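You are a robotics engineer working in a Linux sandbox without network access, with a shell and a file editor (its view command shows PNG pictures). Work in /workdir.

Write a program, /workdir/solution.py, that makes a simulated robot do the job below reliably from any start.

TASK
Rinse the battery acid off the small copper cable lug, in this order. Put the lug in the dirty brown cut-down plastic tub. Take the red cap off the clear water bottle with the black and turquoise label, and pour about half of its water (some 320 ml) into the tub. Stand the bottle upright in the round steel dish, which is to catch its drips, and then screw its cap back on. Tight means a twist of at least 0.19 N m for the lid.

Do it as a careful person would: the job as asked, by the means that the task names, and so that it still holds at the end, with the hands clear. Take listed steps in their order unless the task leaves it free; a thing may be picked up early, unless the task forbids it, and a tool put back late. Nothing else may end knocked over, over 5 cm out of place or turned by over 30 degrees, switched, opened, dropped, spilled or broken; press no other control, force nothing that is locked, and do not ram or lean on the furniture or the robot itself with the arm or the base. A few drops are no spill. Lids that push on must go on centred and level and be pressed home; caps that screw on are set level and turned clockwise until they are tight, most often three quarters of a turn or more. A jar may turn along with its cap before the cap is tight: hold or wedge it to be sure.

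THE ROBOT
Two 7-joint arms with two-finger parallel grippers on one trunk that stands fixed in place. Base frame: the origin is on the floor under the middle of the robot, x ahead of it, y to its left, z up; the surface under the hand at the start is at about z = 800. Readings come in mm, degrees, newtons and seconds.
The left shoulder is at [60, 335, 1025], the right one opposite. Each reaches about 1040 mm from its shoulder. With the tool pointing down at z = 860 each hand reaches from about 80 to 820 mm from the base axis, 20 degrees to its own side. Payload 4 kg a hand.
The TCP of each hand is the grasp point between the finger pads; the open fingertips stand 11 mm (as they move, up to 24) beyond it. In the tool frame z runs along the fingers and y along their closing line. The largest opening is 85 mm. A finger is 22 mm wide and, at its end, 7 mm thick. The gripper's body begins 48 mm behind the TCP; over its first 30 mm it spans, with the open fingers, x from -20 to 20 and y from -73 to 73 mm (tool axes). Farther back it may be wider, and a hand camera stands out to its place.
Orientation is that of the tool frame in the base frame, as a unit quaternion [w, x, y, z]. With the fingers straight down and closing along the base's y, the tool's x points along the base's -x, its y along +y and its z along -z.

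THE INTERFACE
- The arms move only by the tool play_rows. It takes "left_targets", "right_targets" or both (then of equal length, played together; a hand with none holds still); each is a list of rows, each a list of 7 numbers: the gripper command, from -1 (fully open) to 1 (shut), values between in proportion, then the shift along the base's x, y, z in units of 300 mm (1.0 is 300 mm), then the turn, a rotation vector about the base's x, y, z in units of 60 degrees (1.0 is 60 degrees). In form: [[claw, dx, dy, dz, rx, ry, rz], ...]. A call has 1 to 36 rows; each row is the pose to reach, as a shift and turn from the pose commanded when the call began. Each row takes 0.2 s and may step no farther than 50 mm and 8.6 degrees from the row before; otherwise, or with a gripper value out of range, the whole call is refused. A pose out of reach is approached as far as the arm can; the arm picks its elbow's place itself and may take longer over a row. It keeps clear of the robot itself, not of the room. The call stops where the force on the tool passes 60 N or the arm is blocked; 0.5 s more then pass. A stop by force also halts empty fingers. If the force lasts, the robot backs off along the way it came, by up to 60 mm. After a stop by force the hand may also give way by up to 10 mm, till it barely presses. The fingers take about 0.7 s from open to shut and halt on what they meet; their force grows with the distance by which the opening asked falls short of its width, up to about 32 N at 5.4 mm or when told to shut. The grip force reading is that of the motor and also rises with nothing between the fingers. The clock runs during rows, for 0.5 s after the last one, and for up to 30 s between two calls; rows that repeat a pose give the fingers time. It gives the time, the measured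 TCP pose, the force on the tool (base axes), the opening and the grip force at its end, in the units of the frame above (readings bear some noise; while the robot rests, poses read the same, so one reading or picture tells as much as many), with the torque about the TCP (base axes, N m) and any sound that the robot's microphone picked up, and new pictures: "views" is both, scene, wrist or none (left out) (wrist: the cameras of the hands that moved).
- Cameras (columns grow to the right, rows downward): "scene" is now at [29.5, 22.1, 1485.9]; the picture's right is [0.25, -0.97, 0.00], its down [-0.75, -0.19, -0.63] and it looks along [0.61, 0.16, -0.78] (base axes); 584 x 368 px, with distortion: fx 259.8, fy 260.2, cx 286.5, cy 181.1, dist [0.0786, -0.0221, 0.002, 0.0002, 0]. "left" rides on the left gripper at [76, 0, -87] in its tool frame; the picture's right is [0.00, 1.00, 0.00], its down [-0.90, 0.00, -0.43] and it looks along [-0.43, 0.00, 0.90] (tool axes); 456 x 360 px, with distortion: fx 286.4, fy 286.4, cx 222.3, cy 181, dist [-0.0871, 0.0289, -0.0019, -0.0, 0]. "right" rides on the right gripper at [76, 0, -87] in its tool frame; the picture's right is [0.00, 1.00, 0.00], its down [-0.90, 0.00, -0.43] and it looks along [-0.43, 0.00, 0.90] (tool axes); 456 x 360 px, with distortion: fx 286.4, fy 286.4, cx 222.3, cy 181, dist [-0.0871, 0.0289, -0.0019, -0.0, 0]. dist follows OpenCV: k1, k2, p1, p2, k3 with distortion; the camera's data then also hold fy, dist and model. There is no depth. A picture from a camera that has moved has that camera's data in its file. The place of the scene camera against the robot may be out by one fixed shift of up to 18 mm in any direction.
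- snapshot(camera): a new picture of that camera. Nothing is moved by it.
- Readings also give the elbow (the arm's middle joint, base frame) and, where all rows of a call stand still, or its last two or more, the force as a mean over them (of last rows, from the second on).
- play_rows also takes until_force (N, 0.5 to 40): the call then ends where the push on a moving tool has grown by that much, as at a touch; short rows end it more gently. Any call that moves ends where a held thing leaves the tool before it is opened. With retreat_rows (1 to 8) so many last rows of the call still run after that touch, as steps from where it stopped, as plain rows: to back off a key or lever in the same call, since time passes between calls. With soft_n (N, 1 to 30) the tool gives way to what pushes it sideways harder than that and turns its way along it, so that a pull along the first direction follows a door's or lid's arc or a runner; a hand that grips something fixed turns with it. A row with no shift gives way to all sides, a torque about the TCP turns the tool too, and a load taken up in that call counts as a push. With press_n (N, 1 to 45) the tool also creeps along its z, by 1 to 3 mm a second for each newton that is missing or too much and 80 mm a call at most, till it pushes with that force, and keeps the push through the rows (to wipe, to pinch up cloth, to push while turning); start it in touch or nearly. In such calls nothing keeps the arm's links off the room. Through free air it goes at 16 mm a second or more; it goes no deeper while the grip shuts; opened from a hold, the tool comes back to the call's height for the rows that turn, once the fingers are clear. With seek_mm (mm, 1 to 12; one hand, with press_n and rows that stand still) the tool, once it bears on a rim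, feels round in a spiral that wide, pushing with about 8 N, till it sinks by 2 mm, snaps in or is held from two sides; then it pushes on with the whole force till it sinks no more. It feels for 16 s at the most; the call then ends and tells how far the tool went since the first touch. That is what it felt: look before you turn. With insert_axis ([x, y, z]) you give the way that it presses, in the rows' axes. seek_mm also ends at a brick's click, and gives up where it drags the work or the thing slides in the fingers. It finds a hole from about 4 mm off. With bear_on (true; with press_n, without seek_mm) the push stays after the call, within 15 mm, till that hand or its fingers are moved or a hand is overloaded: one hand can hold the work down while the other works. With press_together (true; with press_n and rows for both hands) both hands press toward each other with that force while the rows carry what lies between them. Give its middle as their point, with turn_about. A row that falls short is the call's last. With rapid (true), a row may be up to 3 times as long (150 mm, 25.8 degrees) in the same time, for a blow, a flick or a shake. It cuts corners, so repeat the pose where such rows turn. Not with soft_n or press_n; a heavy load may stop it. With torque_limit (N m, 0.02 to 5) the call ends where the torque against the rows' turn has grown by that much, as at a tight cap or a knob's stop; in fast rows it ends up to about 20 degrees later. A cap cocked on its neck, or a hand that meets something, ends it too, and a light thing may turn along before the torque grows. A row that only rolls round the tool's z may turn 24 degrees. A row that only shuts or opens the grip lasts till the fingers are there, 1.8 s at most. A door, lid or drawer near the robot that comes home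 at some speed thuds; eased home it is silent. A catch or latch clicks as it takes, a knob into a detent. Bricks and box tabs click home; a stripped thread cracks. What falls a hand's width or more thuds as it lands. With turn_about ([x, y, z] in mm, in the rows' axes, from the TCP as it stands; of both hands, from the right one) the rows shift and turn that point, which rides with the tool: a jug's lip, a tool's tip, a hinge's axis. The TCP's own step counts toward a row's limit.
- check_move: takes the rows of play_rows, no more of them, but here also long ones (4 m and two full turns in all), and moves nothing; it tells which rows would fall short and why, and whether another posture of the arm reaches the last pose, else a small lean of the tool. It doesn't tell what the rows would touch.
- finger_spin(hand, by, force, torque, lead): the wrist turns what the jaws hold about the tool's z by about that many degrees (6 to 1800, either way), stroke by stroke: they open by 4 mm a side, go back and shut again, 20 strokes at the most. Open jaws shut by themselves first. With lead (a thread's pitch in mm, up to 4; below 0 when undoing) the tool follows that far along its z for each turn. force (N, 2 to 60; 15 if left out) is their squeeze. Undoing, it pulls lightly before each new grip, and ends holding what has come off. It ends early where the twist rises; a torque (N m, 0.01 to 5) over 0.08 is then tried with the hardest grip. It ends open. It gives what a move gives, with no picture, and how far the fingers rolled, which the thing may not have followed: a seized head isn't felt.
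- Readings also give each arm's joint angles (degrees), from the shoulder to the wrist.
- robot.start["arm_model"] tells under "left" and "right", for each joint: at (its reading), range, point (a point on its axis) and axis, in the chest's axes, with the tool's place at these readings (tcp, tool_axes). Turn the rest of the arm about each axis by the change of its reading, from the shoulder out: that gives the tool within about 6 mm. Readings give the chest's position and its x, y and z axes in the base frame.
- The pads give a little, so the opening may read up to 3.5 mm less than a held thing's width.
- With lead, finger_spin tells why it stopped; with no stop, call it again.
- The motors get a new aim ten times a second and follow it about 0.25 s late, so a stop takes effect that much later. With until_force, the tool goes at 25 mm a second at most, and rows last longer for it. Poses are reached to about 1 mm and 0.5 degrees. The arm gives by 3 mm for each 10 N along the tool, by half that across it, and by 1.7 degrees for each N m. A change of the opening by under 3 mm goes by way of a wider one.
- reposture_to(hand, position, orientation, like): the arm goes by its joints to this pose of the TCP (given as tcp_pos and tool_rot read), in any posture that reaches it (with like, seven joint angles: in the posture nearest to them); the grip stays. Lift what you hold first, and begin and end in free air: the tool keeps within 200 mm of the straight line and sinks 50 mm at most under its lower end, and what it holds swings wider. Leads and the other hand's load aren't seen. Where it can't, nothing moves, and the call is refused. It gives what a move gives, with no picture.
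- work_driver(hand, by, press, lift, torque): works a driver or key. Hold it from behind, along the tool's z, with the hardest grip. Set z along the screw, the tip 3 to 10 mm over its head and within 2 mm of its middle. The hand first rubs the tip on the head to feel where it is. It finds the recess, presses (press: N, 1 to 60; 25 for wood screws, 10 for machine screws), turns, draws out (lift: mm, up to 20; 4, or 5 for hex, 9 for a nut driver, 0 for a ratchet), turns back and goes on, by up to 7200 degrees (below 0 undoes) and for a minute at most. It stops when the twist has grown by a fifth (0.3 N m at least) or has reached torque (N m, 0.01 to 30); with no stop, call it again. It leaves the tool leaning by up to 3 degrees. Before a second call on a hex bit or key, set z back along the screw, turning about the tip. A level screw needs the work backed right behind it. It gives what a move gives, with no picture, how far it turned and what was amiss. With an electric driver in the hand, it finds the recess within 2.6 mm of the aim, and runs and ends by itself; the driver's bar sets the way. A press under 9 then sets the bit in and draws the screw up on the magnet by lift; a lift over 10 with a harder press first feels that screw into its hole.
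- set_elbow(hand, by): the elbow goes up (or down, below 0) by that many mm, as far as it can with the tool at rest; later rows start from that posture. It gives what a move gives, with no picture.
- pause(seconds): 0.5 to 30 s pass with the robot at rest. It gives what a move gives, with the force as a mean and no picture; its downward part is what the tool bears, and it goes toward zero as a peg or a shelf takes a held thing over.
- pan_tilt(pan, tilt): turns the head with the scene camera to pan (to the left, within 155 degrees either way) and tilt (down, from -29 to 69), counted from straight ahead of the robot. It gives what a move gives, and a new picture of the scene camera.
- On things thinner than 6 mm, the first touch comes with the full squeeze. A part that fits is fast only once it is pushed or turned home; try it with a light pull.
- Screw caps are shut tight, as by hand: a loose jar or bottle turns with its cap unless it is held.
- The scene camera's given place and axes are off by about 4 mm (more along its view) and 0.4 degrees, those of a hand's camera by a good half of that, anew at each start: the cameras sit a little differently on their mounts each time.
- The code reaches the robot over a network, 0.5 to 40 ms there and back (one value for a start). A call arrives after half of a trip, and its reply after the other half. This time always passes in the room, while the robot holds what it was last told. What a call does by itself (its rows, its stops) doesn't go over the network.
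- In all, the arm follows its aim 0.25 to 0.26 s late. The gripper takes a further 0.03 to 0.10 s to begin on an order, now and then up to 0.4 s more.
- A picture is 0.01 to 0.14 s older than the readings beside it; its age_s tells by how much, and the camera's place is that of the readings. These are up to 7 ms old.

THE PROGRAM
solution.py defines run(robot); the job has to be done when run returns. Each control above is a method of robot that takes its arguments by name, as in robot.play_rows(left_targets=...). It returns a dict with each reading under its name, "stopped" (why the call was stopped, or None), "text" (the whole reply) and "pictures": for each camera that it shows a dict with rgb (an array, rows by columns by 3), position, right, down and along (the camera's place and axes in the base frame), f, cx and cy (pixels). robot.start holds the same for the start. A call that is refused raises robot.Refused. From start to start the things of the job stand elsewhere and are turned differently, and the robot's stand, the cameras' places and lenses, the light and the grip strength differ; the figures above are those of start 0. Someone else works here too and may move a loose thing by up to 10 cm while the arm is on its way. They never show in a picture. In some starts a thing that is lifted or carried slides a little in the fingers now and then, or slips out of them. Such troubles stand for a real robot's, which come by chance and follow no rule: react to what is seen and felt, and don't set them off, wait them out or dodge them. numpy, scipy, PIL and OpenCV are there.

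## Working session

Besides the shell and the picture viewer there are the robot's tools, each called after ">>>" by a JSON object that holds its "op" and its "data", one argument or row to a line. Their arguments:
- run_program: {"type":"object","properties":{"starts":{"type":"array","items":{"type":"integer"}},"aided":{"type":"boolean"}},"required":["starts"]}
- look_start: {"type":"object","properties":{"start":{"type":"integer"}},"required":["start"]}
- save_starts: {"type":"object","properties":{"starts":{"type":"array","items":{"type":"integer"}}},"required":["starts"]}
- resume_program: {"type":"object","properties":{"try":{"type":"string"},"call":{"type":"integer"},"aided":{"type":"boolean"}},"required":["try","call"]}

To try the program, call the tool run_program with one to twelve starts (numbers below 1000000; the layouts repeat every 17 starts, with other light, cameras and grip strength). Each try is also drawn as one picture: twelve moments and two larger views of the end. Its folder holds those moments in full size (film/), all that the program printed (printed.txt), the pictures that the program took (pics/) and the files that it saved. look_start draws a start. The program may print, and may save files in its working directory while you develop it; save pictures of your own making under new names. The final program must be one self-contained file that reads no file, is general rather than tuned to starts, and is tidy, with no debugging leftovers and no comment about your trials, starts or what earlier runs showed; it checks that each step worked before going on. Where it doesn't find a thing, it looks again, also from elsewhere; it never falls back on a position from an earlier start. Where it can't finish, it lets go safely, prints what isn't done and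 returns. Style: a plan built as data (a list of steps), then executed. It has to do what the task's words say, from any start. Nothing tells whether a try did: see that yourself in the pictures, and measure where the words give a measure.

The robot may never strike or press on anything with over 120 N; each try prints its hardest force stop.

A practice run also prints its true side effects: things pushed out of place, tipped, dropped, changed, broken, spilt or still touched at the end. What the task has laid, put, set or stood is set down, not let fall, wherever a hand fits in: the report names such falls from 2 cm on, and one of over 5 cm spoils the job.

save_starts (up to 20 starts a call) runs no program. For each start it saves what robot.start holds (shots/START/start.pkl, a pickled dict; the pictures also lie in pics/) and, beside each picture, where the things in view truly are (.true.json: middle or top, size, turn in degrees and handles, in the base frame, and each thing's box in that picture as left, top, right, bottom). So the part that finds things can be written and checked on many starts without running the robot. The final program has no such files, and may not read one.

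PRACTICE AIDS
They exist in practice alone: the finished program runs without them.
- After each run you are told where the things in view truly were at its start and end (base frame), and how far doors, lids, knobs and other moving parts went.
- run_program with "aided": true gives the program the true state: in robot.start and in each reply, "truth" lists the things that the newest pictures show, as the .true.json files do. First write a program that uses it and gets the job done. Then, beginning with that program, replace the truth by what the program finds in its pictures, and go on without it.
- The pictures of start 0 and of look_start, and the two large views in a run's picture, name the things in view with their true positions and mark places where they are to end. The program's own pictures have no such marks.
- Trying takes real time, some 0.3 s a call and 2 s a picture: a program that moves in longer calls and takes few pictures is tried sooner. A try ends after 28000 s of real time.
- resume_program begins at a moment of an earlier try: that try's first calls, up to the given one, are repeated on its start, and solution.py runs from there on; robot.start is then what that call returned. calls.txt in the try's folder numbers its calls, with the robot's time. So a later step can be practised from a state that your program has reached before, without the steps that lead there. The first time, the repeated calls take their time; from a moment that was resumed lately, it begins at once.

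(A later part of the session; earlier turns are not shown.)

View /workdir/view/a.png

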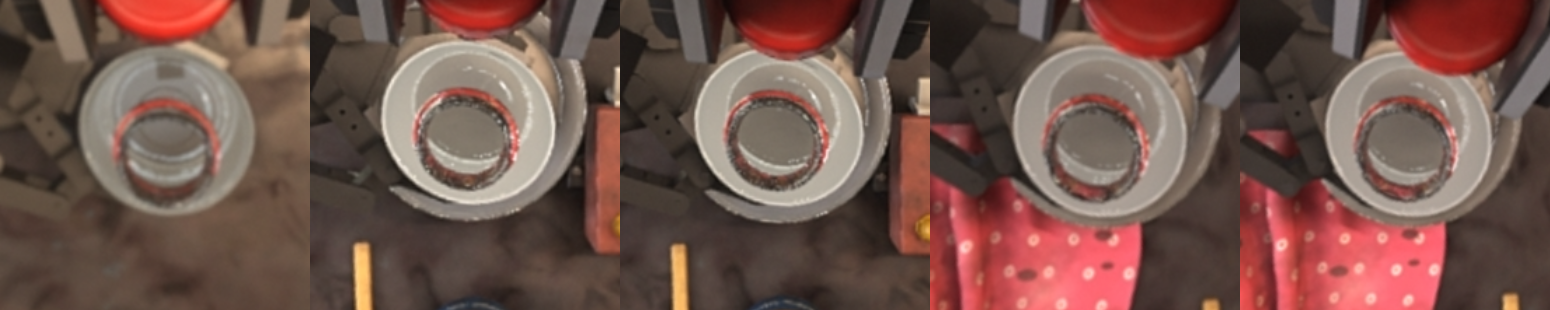

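```bash
cd /workdir; ls; cat src/00_head.py src/10_geom.py src/20_vision.py
```

```text
dev
pics
runs
shots
solution.py
src
start0
view
"""Rinse a copper cable lug: put it in the tub, uncap the water bottle, pour half of the water
over it, stand the bottle in the steel dish and screw the cap back on.

The right hand moves the lug and holds the bottle from the side. The left hand works the cap and
lends its camera. It grips the cap at a slant and turns it in strokes about the bottle's axis,
since a hand that points straight down does not reach a bottle that stands far back.

Lengths are in mm, angles in degrees, places in the base frame.
"""
from collections import namedtuple

import cv2
import numpy as np
from scipy import ndimage, signal
from scipy.spatial.transform import Rotation

UP = np.array([0.0, 0.0, 1.0])
SHOULDER = {"left": np.array([60.0, 335.0, 1025.0]), "right": np.array([60.0, -335.0, 1025.0])}

# The bench, the part of it that the arms can work on (x from, x to, y from, y to), and the things.
BENCH = 800.0
WORK_AREA = (230.0, 860.0, -680.0, 680.0)
LUG_LENGTH, LUG_WIDTH = 38.0, 16.0
TUB_RADIUS, TUB_RIM, TUB_FLOOR = 55.0, BENCH + 72.0, BENCH + 7.0
DISH_RADIUS, DISH_RIM, DISH_FLOOR = 75.0, BENCH + 41.0, BENCH + 14.0
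BOTTLE_RADIUS, BOTTLE_HEIGHT, NECK_RADIUS = 37.0, 243.0, 14.0
CAP_RADIUS, CAP_HEIGHT = 17.5, 22.0
CAP_TOP = BOTTLE_HEIGHT + 3.0  # over the bottle's foot, screwed home


# ------------------------------------------------------------------------------------ geometry

def turn(axis, degrees):
    """The rotation matrix of a turn about a unit axis."""
    return Rotation.from_rotvec(np.asarray(axis, float) * degrees, degrees=True).as_matrix()


def turn_between(start, end):
    """The rotation vector, in degrees, that takes one orientation to another."""
    return Rotation.from_matrix(end @ start.T).as_rotvec(degrees=True)


def heading(azimuth):
    return np.array([np.cos(np.radians(azimuth)), np.sin(np.radians(azimuth)), 0.0])


def bearing(start, end):
    return float(np.degrees(np.arctan2(end[1] - start[1], end[0] - start[0])))


def apart(a, b):
    """The distance of two places as seen from above."""
    return float(np.hypot(a[0] - b[0], a[1] - b[1]))


def at_height(place, z):
    return np.array([place[0], place[1], z], float)


def around(place, reach):
    return (place[0] - reach, place[0] + reach, place[1] - reach, place[1] + reach)


def inside(area, place):
    return area[0] <= place[0] <= area[1] and area[2] <= place[1] <= area[3]


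def tool_frame(azimuth, slant):
    """Fingers that lean from straight down toward the azimuth; they close level, camera on top."""
    return turn(UP, azimuth) @ turn([0, 1, 0], -slant) @ np.diag([1.0, -1.0, -1.0])


# -------------------------------------------------------------------------------------- vision

Find = namedtuple("Find", "place score azimuth", defaults=(0.0,))


class View:
    """A picture with its camera. Colours are logarithms, so that a cast is a mere offset."""

    def __init__(self, picture):
        self.position = np.array(picture["position"], float)
        self.axes = np.array([picture["right"], picture["down"], picture["along"]], float)
        self.focal = np.array([picture["f"], picture.get("fy", picture["f"])], float)
        self.centre = np.array([picture["cx"], picture["cy"]], float)
        self.lens = np.array(picture.get("dist", np.zeros(5)), float)
        red, green, blue = np.moveaxis(np.log(np.asarray(picture["rgb"], np.float32) + 10), -1, 0)
        self.colours = np.dstack([(red + green + blue) / 3, red - green, green - blue])

    def project(self, points):
        """The pixels of points, and whether they lie in the picture."""
        x, y, depth = np.moveaxis((points - self.position) @ self.axes.T, -1, 0)
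        x, y = x / np.maximum(depth, 1), y / np.maximum(depth, 1)
        k1, k2, p1, p2, k3 = self.lens
        square = x * x + y * y
        radial = 1 + square * (k1 + square * (k2 + square * k3))
        u = self.centre[0] + self.focal[0] * (x * radial + 2 * p1 * x * y + p2 * (square + 2 * x * x))
        v = self.centre[1] + self.focal[1] * (y * radial + 2 * p2 * x * y + p1 * (square + 2 * y * y))
        rows, columns = self.colours.shape[:2]
        shown = (depth > 1) & (square < 3) & (u >= 0) & (u <= columns - 1) & (v >= 0) & (v <= rows - 1)
        return u, v, shown

    def sample(self, points):
        """The colours (light, red, yellow) at a grid of points, and where there are any."""
        u, v, shown = self.project(points)
        u, v = (np.clip(c, -9, 9999).astype(np.float32) for c in (u, v))
        return cv2.remap(self.colours, u, v, cv2.INTER_CUBIC, borderMode=cv2.BORDER_REPLICATE), shown

    def grain(self, place):
        """The size of a pixel at a place."""
        return float(np.linalg.norm(place - self.position) / self.focal[0])

    def slide(self, place, z):
        """The point at height z that lies on the line of sight through a place."""
        ray = place - self.position
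        return self.position + ray * (z - self.position[2]) / ray[2]


class Plan:
    """What a view shows of a level area, redrawn as a map with x along its rows."""

    def __init__(self, view, area, z, step):
        self.step, self.corner = step, np.array([area[0], area[2], z], float)
        x, y = np.arange(area[0], area[1], step), np.arange(area[2], area[3], step)
        self.points = np.stack(np.broadcast_arrays(x[:, None], y[None, :], z), -1)
        colours, self.shown = view.sample(self.points)
        self.light, self.red, self.yellow = np.moveaxis(colours, -1, 0)

    def place(self, cell):
        return self.corner + np.array([cell[0], cell[1], 0.0]) * self.step

    def distance(self, place):
        return np.hypot(self.points[..., 0] - place[0], self.points[..., 1] - place[1])

    def ring_map(self, radius, blur):
        """For each cell, how much of a circle round it runs along edges (1 is all of it)."""
        field, power = 0, 0
        for layer in (self.light, self.red, self.yellow):
            slope = sum(unit * ndimage.gaussian_filter(layer, blur / self.step, order=order)
                        for unit, order in ((1, (1, 0)), (1j, (0, 1)))) * blur / self.step
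            field, power = field + slope ** 2, power + np.abs(slope) ** 2
        field = self.shown * field / (power + 0.03 ** 2)
        reach = int((radius + 4 * blur) / self.step)
        ticks = np.arange(-reach, reach + 1) * self.step
        offset = ticks[:, None] + 1j * ticks[None, :]
        band = np.exp(-0.5 * ((np.abs(offset) - radius) / (1.2 * blur)) ** 2)
        kernel = band * np.exp(-2j * np.angle(offset)) / band.sum()
        return signal.fftconvolve(field, kernel, mode="same").real

    def peaks(self, score, spacing, least, most=12):
        """The places and heights of a score map's tops, best first, to a fraction of a cell."""
        tops = (score == ndimage.maximum_filter(score, int(spacing / self.step) | 1)) & (score > least)
        found = []
        for i, j in np.argwhere(tops[1:-1, 1:-1]) + 1:
            cell = [k + 0.5 * (a - c) / min(a - 2 * b + c, -1e-9)
                    for k, (a, b, c) in ((i, score[i - 1:i + 2, j]), (j, score[i, j - 1:j + 2]))]
            found.append(Find(self.place(cell), float(score[i, j])))
        return best_first(found)[:most]


def best_first(finds):
    return sorted(finds, key=lambda find: -find.score)


def widened(area, margin):
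    return (area[0] - margin, area[1] + margin, area[2] - margin, area[3] + margin)


def find_rims(view, area, radius, z):
    """Round rims in an area, each with the colours within and without it."""
    grain = view.grain(np.array([np.mean(area[:2]), np.mean(area[2:]), z]))
    plan = Plan(view, widened(area, radius + 45), z, float(np.clip(0.7 * grain, 1.0, 2.0)))
    layers = np.dstack([plan.light, plan.red, plan.yellow])
    for rim in plan.peaks(plan.ring_map(radius, max(1.3, 0.7 * grain)), radius / 2, 0.2):
        distance = plan.distance(rim.place)
        within = plan.shown & (distance < radius - 5)
        without = plan.shown & (distance > radius + 8) & (distance < radius + 45)
        if inside(area, rim.place) and within.sum() > 100 and without.sum() > 100:
            yield rim, layers[within], layers[without]


def find_tubs(view, area):
    """A rim with darker, browner colours within than without."""
    found = []
    for rim, within, without in find_rims(view, area, TUB_RADIUS, TUB_RIM):
        light, _, yellow = np.median(within, 0) - np.median(without, 0)
        found.append(Find(rim.place, rim.score + 0.6 * min(-light, 0.25) + 2 * min(yellow, 0.12)))
    return best_first(find for find in found if find.score > 0.85)


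def find_dishes(view, area):
    """A rim with an even light grey within."""
    found = []
    for rim, within, without in find_rims(view, area, DISH_RADIUS, DISH_RIM):
        light, red, yellow = np.moveaxis(within - np.median(without, 0), -1, 0)
        grey = np.mean((light > -0.1) & (red < 0.02) & (red > -0.25) & (np.abs(yellow - 0.03) < 0.12))
        found.append(Find(rim.place, rim.score + 0.2 * grey + 0.5 * min(np.median(light), 0.2)))
    return best_first(find for find in found if find.score > 0.65)


def find_lugs(view, area, z=BENCH + 4.0):
    """Copper-coloured spots of a lug's size that lie by themselves; the azimuth is their length's."""
    grain = view.grain(np.array([np.mean(area[:2]), np.mean(area[2:]), z]))
    plan = Plan(view, widened(area, 60), z, float(np.clip(0.6 * grain, 0.6, 1.5)))
    copper = ndimage.gaussian_filter(plan.red + 0.6 * plan.yellow, 1.0 / plan.step)
    coarse = cv2.resize(copper, None, fx=plan.step / 5, fy=plan.step / 5, interpolation=cv2.INTER_AREA)
    copper -= cv2.resize(ndimage.median_filter(coarse, 13), copper.shape[::-1])
    copper *= plan.shown
    rough = ndimage.gaussian_gradient_magnitude(plan.light, 2 / plan.step) / plan.step > 0.025
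    found = []
    for spot in plan.peaks(ndimage.gaussian_filter(copper, 6 / plan.step), 30, 0.05, 60):
        if not inside(area, spot.place):
            continue
        i, j = ((spot.place - plan.corner)[:2] / plan.step).astype(int)
        reach = int(45 / plan.step)
        window = np.s_[i - reach:i + reach + 1, j - reach:j + reach + 1]
        points, patch = plan.points[window], copper[window]
        distance = np.linalg.norm(points - spot.place, axis=-1)
        strength = np.percentile(patch[distance < 12], 90)
        blobs, _ = ndimage.label(ndimage.binary_dilation(patch > 0.45 * strength, iterations=2))
        blob = np.isin(blobs, blobs[distance < 7]) & (patch > 0.45 * strength)
        if blob.sum() < 12 or not plan.shown[window][distance < 30].all():
            continue
        cloud = points[blob]
        directions = np.linalg.eigh(np.cov(cloud[:, :2].T))[1]
        low, high = np.percentile(cloud[:, :2] @ directions, [1, 99], axis=0)
        width, length = high - low
        misfit = ((length - LUG_LENGTH) / 9) ** 2 + ((width - LUG_WIDTH) / (4 + grain)) ** 2
        ground = ~blob & (distance > 24) & (distance < 44)
        clutter = np.mean(np.abs(patch[ground]) > 0.15) + np.mean(rough[window][ground])
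        redness = np.median(plan.red[window][blob]) - np.median(plan.red[window][~blob])
        yellowness = np.median(plan.yellow[window][blob]) - np.median(plan.yellow[window][~blob])
        hue = np.degrees(np.arctan2(yellowness, redness))
        score = min(strength, 0.42) / 0.42 - 0.2 * misfit - clutter - ((hue - 36) / 20) ** 2
        found.append(Find(at_height(directions @ (low + high) / 2, z), score, bearing((0, 0), directions[:, 1])))
    return best_first(find for find in found if find.score > 0.1)


def find_caps(view, area, top):
    """Bright red patches with the outline of an upright cap whose top is at the given height."""
    z = top - CAP_HEIGHT / 2

    def redness(plan):
        return plan.shown * np.clip((plan.red + np.minimum(plan.yellow, 0) - 0.55) / 0.45, 0, 1)

    rough = Plan(view, widened(area, 20), z, 2.0)
    found = []
    for spot in rough.peaks(ndimage.gaussian_filter(redness(rough), 5), 24, 0.3, 20):
        plan = Plan(view, around(spot.place, 70), z, max(0.4, 0.4 * view.grain(spot.place)))
        circle = [spot.place + CAP_RADIUS * heading(a) for a in range(0, 360, 10)]
        outline = np.array([view.slide(p + rise * UP, z) - spot.place
                            for p in circle for rise in (-CAP_HEIGHT / 2 + 1, CAP_HEIGHT / 2 - 1)])
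        reach = int((np.abs(outline).max() + 8) / plan.step)
        corners = np.round((outline[:, 1::-1] / plan.step + reach) * 16).astype(np.int32)
        body = cv2.fillConvexPoly(np.zeros((2 * reach + 1,) * 2, np.uint8), cv2.convexHull(corners), 1, shift=4)
        depth = (ndimage.distance_transform_edt(body) - ndimage.distance_transform_edt(1 - body)) * plan.step
        within, without = np.exp(-np.abs(depth) / 6) * (depth > 0), np.exp(depth / 3) * (depth < 0)
        kernel = within / within.sum() - without / without.sum()
        found += plan.peaks(signal.correlate(redness(plan), kernel, "same", "fft"), 24, 0.2, 1)
    return best_first(Find(at_height(find.place, top), find.score)
                      for find in found if find.score > 0.4 and inside(area, find.place))


def find_bottles(view, area):
    """Caps at a standing bottle's height with the label's turquoise band under them."""
    found = []
    for cap in find_caps(view, area, BENCH + CAP_TOP):
        facing = bearing(cap.place, view.position)
        band = np.array([[at_height(cap.place + BOTTLE_RADIUS * heading(facing + a), BENCH + rise)
                          for a in range(-70, 71, 5)] for rise in range(95, 150, 2)])
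        colours, shown = view.sample(band)
        turquoise = np.mean(shown & (colours[..., 1] < -0.25))
        if turquoise > 0.02:
            found.append(Find(cap.place, cap.score + min(turquoise, 0.2)))
    return best_first(found)
```

```bash
cd /workdir; cat dev/base0.py; cat dev/tv.py; cat dev/kin.py; ls dev runs; nproc; free -g
```

```text
import numpy as np, pickle, cv2, time
from scipy.spatial.transform import Rotation as Rot
np.set_printoptions(precision=2,suppress=True,linewidth=200)
def rot(axis, deg):
    a=np.asarray(axis,float); return Rot.from_rotvec(a/np.linalg.norm(a)*np.radians(deg)).as_matrix()
def frame(az, tilt, flip=True):
    R=rot([0,0,1],az)@rot([0,1,0],-tilt)@np.diag([-1.,1,-1])
    return R@np.diag([-1.,-1,1]) if flip else R
def quat(R):
    x,y,z,w=Rot.from_matrix(R).as_quat(); return [w,x,y,z]
def rv(R): return np.degrees(Rot.from_matrix(R).as_rotvec())
def heading(az): return np.array([np.cos(np.radians(az)),np.sin(np.radians(az)),0])
UP=np.array([0,0,1.])
class Cell:
    def __init__(s,robot):
        s.robot=robot; s.last=dict(robot.start); s.truth={}; s.n=0; s.note(robot.start)
        s.left=Hand(s,'left'); s.right=Hand(s,'right')
    def note(s,r):
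        s.last.update(r)
        for th in r.get('truth') or []: s.truth[th['name']]=th
        for l in r.get('text','').split('\n'):
            if l and not l.startswith(('left','right','clock','chest','head','stopped in','taken')): print('   >',l)
        return r
    def call(s,name,**k):
        return s.note(getattr(s.robot,name)(**k))
    def snap(s,cam,tag=''):
        r=s.call('snapshot',camera=cam); p=r['pictures'][cam]
        pickle.dump(dict(pic=p,truth=dict(s.truth),state={k:v for k,v in s.last.items() if k not in('pictures','truth')}),open(f'snap_{s.n:03d}_{cam}_{tag}.pkl','wb')); s.n+=1
        return p
    def at(s,name):
        t=s.truth[name]; return np.array(t.get('centre',t.get('top')),float)
    def tell(s,*names):
        for n in names:
            t=s.truth.get(n,{}); print('   truth',n,{k:v for k,v in t.items() if k not in('name','size','box')})
class Hand:
    def __init__(s,cell,side):
        s.cell=cell; s.side=side; s.claw=-1. if s.get('grasp_force')<10 else 1.; s.cp,s.cR=s.pos,s.R
    def get(s,k): return np.array(s.cell.last[f'{s.side}_{k}'],float)
    @property
    def pos(s): return s.get('tcp_pos')
    @property
    def R(s):
        w,x,y,z=s.get('tool_rot'); return Rot.from_quat([x,y,z,w]).as_matrix()
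    def sync(s): s.cp,s.cR=s.pos,s.R
    def play(s,poses,**k):
        for i in range(0,len(poses),36):
            part=poses[i:i+36]
            rows=[[s.claw,*((p-s.cp)/300),*(rv(R@s.cR.T)/60)] for p,R in part]
            r=s.cell.call('play_rows',**{s.side+'_targets':[[float(v) for v in row] for row in rows]},**k)
            if r['stopped']: print('stopped',r['stopped'][:110]); s.sync(); break
            s.cp,s.cR=part[-1]
        if 'press_n' in k: s.sync()
        return r
    def move(s,p=None,R=None,mm=45,deg=8,ease=True,**k):
        p0,R0=s.cp,s.cR
        p=p0 if p is None else np.array(p,float); R=R0 if R is None else R
        v=Rot.from_matrix(R@R0.T).as_rotvec()
        n=max(np.linalg.norm(p-p0)/mm,np.degrees(np.linalg.norm(v))/deg)
        n=int(max(1,np.ceil(n*(1.5 if ease else 1))))
        ts=np.arange(1,n+1)/n
        if ease: ts=ts*ts*(3-2*ts)
        return s.play([(p0+(p-p0)*t,Rot.from_rotvec(v*t).as_matrix()@R0) for t in ts],**k)
    def grip(s,w,n=1):
        s.claw=float(np.clip(1-2*w/85,-1,1))
        return s.play([(s.cp,s.cR)]*n)
    def repost(s,p,R,like=None):
        k={} if like is None else dict(like=[float(x) for x in like])
        r=s.cell.call('reposture_to',hand=s.side,position=[float(x) for x in p],orientation=[float(x) for x in quat(R)],**k)
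        s.cp,s.cR=np.array(p,float),R
        return r
    def show(s,tag):
        print(tag,s.side[0],'t',s.cell.last['clock'],'p',s.pos,'err',s.pos-s.cp,rv(s.R@s.cR.T).round(1),'F',s.get('contact_force'),'T',s.get('wrist_torque'),'w',s.get('opening'),'g',s.get('grasp_force'),'q',s.get('joint angles').round())
    def weigh(s,tag,sec=3):
        r=s.cell.call('pause',seconds=sec); print(tag,'mean',r.get('right_mean force'),r.get('left_mean force'),'T',r.get('right_wrist_torque'),r.get('left_wrist_torque')); return np.array(r[s.side+'_mean force'])
import sys,glob; sys.path.insert(0,'/workdir/dev')
from kin import load
import pickle, time
for f in sorted(glob.glob('/workdir/src/[012]*.py')): exec(open(f).read())
np.set_printoptions(precision=2,suppress=True,linewidth=200)
def truth(T):
    o={k:np.array(T[n]['centre'],float) for k,n in (('lug','cable lug'),('tub','cut-down tub'),('cap','lid')) if n in T}
    o['dish']=np.array(T['dish']['top'] if 'dish' in T else T['steel parts dish']['centre'],float) if ('dish' in T or 'steel parts dish' in T) else None
    return o
import numpy as np, pickle, json
from scipy.spatial.transform import Rotation as Rot
def rot(axis, deg):
    a=np.asarray(axis,float); return Rot.from_rotvec(a/np.linalg.norm(a)*np.radians(deg)).as_matrix()
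def frame(az, tilt, flip=False):
    """tool z leans `tilt` from straight down toward azimuth az; camera below/behind (flip False) or above/ahead (True)"""
    R=rot([0,0,1],az)@rot([0,1,0],-tilt)@np.diag([-1.,1,-1])
    return R@np.diag([-1.,-1,1]) if flip else R
class Arm:
    def __init__(s, start, side):
        m=start['arm_model'][side]; C=np.array(start['chest axes']).T; c=np.array(start['chest position'])
        s.at=np.array(m['at']); s.lim=np.array(m['range'])
        s.pt=np.array(m['point'])@C.T+c; s.ax=np.array(m['axis'])@C.T; s.ax/=np.linalg.norm(s.ax,axis=1)[:,None]
        s.tcp=C@np.array(m['tcp'])+c; s.R=C@np.array(m['tool_axes']).T
    def fk(s,q):
        R=np.eye(3); t=np.zeros(3); P=[];A=[]
        Rs=Rot.from_rotvec(s.ax*np.radians(q-s.at)[:,None]).as_matrix()
        for i in range(7):
            P.append(R@s.pt[i]+t); A.append(R@s.ax[i])
            t=t+R@(s.pt[i]-Rs[i]@s.pt[i]); R=R@Rs[i]
        return R@s.tcp+t, R@s.R, np.array(P), np.array(A)
    def ik(s,p,R,q0,n=80):
        q=np.array(q0,float)
        for k in range(n):
            pp,RR,P,A=s.fk(q)
            e=np.r_[p-pp,300*Rot.from_matrix(R@RR.T).as_rotvec()]
            if np.linalg.norm(e)<0.3: break
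            J=np.vstack([np.cross(A,pp-P).T,300*A.T])
            dq=np.degrees(J.T@np.linalg.solve(J@J.T+15**2*np.eye(6),e))
            dq*=min(1,15/np.abs(dq).max())
            q=np.clip(q+dq,s.lim[:,0],s.lim[:,1])
        return q,np.linalg.norm(e)
def load(s):
    d=pickle.load(open(f'/workdir/shots/{s}/start.pkl','rb'))
    T={}
    for c in ('scene','left','right'):
        for t in json.load(open(f'/workdir/shots/{s}/pics/000_{c}.true.json'))['things']:
            T[t['name']]=t
    return d,T
dev:
base0.py
e1.py
e2.py
e3.py
e4.py
kin.py
sheet.py
tv.py

runs:
002_start0
003_start0
004_start0
005_start12
005_start4
2
               total        used        free      shared  buff/cache   available
Mem:               3           0           3           0           0           3
Swap:              0           0           0
```

```bash
cd /workdir; cat dev/e4.py; cat dev/e3.py; ls runs/005_start4 runs/005_start12; cat dev/sheet.py
```

```text
def run(robot):
    t0=time.time()
    c=Cell(robot); L,R=c.left,c.right
    bot=c.at('deionised water bottle'); dish=c.at('dish')
    F=frame(70,72)
    g=np.r_[bot[:2],905]
    pre=g-F[:,2]*100
    az0=np.degrees(np.arctan2(bot[1]-335,bot[0]-60))
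    L.repost([bot[0],bot[1],1130],frame(az0-50,30),[0,20,0,80,0,60,0])
    r=R.repost(pre+UP*60,F,[30,55,-35,100,10,-40,30])
    R.move(pre,F)
    R.move(g,F,mm=30)
    R.grip(0)
    c.snap('left','cap')
    bot=c.at('lid')
    L.grip(50)
    top=np.array([bot[0],bot[1],1050])
    L.move(top,mm=25)
    for k in range(3):
        c.snap('left','open')
        L.grip(0)
        L.move(L.cp+1.4*UP,frame(az0+50,30),ease=False)
        if k<2:
            L.grip(48); c.snap('left','open2')
            L.move(R=frame(az0-50,30),ease=False)
    held=R.R.T@(L.pos-R.pos); L.show('off')
    L.move(L.cp+UP*40)
    c.snap('left','lift'); c.tell('lid')
    az1=np.degrees(np.arctan2(dish[1]-335,dish[0]-60))
    L.move([dish[0]-130,dish[1]+150,1190],frame(az1,30)); c.snap('left','dish')
    R.move(R.cp+UP*90)
    azd=np.degrees(np.arctan2(dish[1]+335,dish[0]-60))+20
    R.move([dish[0],dish[1],985],frame(azd,72)); R.show('over')
    c.snap('left','dish2'); c.snap('right','dish2')
    R.move([dish[0],dish[1],930]); R.move([dish[0],dish[1],900],mm=4,ease=False,until_force=4); R.show('down')
    R.weigh('w',1)
    c.snap('right','stood'); c.tell('deionised water bottle','dish')
    m=R.pos+R.R@held; print('mouth',m)
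    L.move(m+UP*45-heading(az1)*45,frame(az1,30)); L.show('aside'); c.snap('left','mouth45')
    L.move(m+UP*28-heading(az1)*40); c.snap('left','mouth28')
    for off in (0,2,3.5,5):
        L.move(m+UP*28+heading(az1)*off); L.show(f'above{off}')
        L.move(m-UP*8+heading(az1)*off,mm=3,ease=False,until_force=4); L.show('touch')
        c.snap('left',f'touch{off}'); c.tell('lid')
        if off>3:
            L.play([(L.cp,L.cR)]*3,press_n=6,seek_mm=6,insert_axis=[0,0,-1]); L.show('seek'); c.snap('left',f'seek{off}'); c.tell('lid','deionised water bottle')
        if off<5: L.move(L.cp+UP*25)
    for k in range(5):
        L.grip(48); c.snap('left','free'); c.tell('lid')
        L.move(R=frame(az1+45,30),ease=False)
        L.grip(0); L.show('gripped')
        r=L.move(L.cp-1.3*UP,frame(az1-45,30),deg=6,ease=False,torque_limit=0.25); L.show('stroke'); R.show('  ')
        if r['stopped']: break
    c.snap('left','tight'); c.tell('lid','deionised water bottle')
    for k in range(5):
        L.move(R=rot(UP,-3)@L.cR,deg=1.5,ease=False); L.show('more'); print('     R',R.get('wrist_torque'))
    c.snap('left','tight'); c.tell('lid','deionised water bottle')
    print('real',time.time()-t0)
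def run(robot):
    t0=time.time()
    c=Cell(robot); L,R=c.left,c.right
    tub=c.at('cut-down tub'); bot=c.at('deionised water bottle')
    F=frame(65,72)
    g=np.r_[bot[:2],905]
    pre=g-F[:,2]*130
    az0=np.degrees(np.arctan2(bot[1]-335,bot[0]-60))
    L.repost([bot[0],bot[1],1130],frame(az0-50,30),[0,20,0,80,0,60,0]); L.show('up')
    r=R.repost(pre+UP*60,F,[30,55,-35,100,10,-40,30])
    R.move(pre,F)
    R.move(g,F,mm=25); R.show('in')
    R.grip(0); R.show('grip')
    c.snap('left','cap'); c.tell('lid','deionised water bottle')
    bot=c.at('lid')
    L.grip(50)
    top=np.array([bot[0],bot[1],1050])
    L.move(top,mm=15); L.show('down')
    c.snap('left','cap2')
    off=False
    for k in range(6):
        L.grip(0); L.show('gripped')
        if k==0:
            for a in (3,6,9,14):
                L.move(R=frame(az0-50+a,30),deg=2,ease=False); L.show(f'turn{a}')
        L.move(R=frame(az0+50,30)); L.show('stroke'); R.show('   ')
        p=L.cp
        r=L.move(p+UP*6,mm=2,ease=False,until_force=4); L.show('pull')
        c.snap('left','pull'); c.tell('lid')
        if not r['stopped']: break
        L.move(top)
        L.grip(48)
        L.move(R=frame(az0-50,30))
    L.move(L.cp+UP*40); L.show('lift')
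    c.snap('left','lift'); c.tell('lid')
    L.move(L.cp+np.array([-50,0,0.]),frame(az0,30)); c.snap('left','aside')
    L.move([400,520,1150])
    print('real',time.time()-t0)
    R.weigh('on table',1.5)
    held=F.T@(np.array([bot[0],bot[1],1043])-R.pos)
    R.move(R.cp+UP*60,mm=20); R.show('lifted')
    w0=R.weigh('full',4)
    c.snap('right','lifted'); c.tell('deionised water bottle')
    az=65; d=heading(az-90); ax=heading(az)
    def pose(th,zmin=0):
        Q=rot(ax,th); RR=Q@frame(az,72)
        lip=np.r_[tub[:2],0]-15*d+UP*max(zmin,912,825+243*np.cos(np.radians(th))+23*np.sin(np.radians(th)))
        return lip-Q@(13*d)-RR@held,RR
    p,RR=pose(0,1125); R.move(p-d*60,RR); R.show('carried')
    R.move(*pose(45,1040),deg=4); R.move(*pose(58),deg=3); R.show('58')
    print('real',time.time()-t0)
    for th in range(58,96,2):
        R.move(*pose(th),deg=1,ease=False)
        w=R.weigh(f'th{th}',1.5); ml=(w[2]-w0[2])/9.81*1000
        print('    ml',round(ml))
        if th in(70,80): c.snap('right',f'th{th}'); c.snap('scene',f'th{th}'); c.tell('deionised water bottle','cut-down tub')
        if ml>300: break
    w=R.weigh(f'th{th}',3)
    R.play([pose(t) for t in np.arange(th-3,44,-3)]); R.move(*pose(0,1125),deg=5)
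    w=R.weigh('after',4); print('ml',(w[2]-w0[2])/9.81*1000)
    c.snap('right','after'); c.snap('scene','after'); c.tell('deionised water bottle','cut-down tub')
    print('real',time.time()-t0)
runs/005_start12:
calls.txt
film
film.png
pics
printed.txt
snap_000_left_cap.pkl
snap_001_left_open.pkl
snap_002_left_open2.pkl
snap_003_left_open.pkl
snap_004_left_open2.pkl
snap_005_left_open.pkl
snap_006_left_lift.pkl
snap_007_left_dish.pkl
snap_008_left_dish2.pkl
snap_009_right_dish2.pkl
snap_010_right_stood.pkl
snap_011_left_mouth45.pkl
snap_012_left_mouth28.pkl
snap_013_left_touch0.pkl
snap_014_left_touch2.pkl
snap_015_left_touch3.5.pkl
snap_016_left_seek3.5.pkl
snap_017_left_touch5.pkl
snap_018_left_seek5.pkl
snap_019_left_free.pkl
snap_020_left_free.pkl
snap_021_left_free.pkl
snap_022_left_tight.pkl
snap_023_left_tight.pkl
solution.py

runs/005_start4:
calls.txt
film
film.png
pics
printed.txt
snap_000_left_cap.pkl
snap_001_left_open.pkl
snap_002_left_open2.pkl
snap_003_left_open.pkl
snap_004_left_open2.pkl
snap_005_left_open.pkl
snap_006_left_lift.pkl
snap_007_left_dish.pkl
snap_008_left_dish2.pkl
snap_009_right_dish2.pkl
snap_010_right_stood.pkl
snap_011_left_mouth45.pkl
snap_012_left_mouth28.pkl
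snap_013_left_touch0.pkl
snap_014_left_touch2.pkl
snap_015_left_touch3.5.pkl
snap_016_left_seek3.5.pkl
snap_017_left_touch5.pkl
snap_018_left_seek5.pkl
snap_019_left_free.pkl
snap_020_left_free.pkl
snap_021_left_free.pkl
snap_022_left_tight.pkl
snap_023_left_tight.pkl
solution.py
import sys,glob,pickle,cv2,numpy as np,os
# usage: sheet.py out cols scale files...
out,cols,sc=sys.argv[1],int(sys.argv[2]),float(sys.argv[3]); ims=[]
for f in sys.argv[4:]:
    im=pickle.load(open(f,'rb'))['pic']['rgb'][:,:,::-1].copy() if f.endswith('.pkl') else cv2.imread(f)
    im=cv2.resize(im,None,fx=sc,fy=sc,interpolation=cv2.INTER_CUBIC if sc>1 else cv2.INTER_AREA)
    cv2.putText(im,os.path.basename(f)[:-4].replace('snap_',''),(4,14),0,0.5,(0,255,255),1); ims.append(im)
H=max(i.shape[0] for i in ims); W=max(i.shape[1] for i in ims)
ims=[cv2.copyMakeBorder(i,0,H-i.shape[0],0,W-i.shape[1],0) for i in ims]
while len(ims)%cols: ims.append(np.zeros_like(ims[0]))
cv2.imwrite(out,np.vstack([np.hstack(ims[i:i+cols]) for i in range(0,len(ims),cols)]))
```

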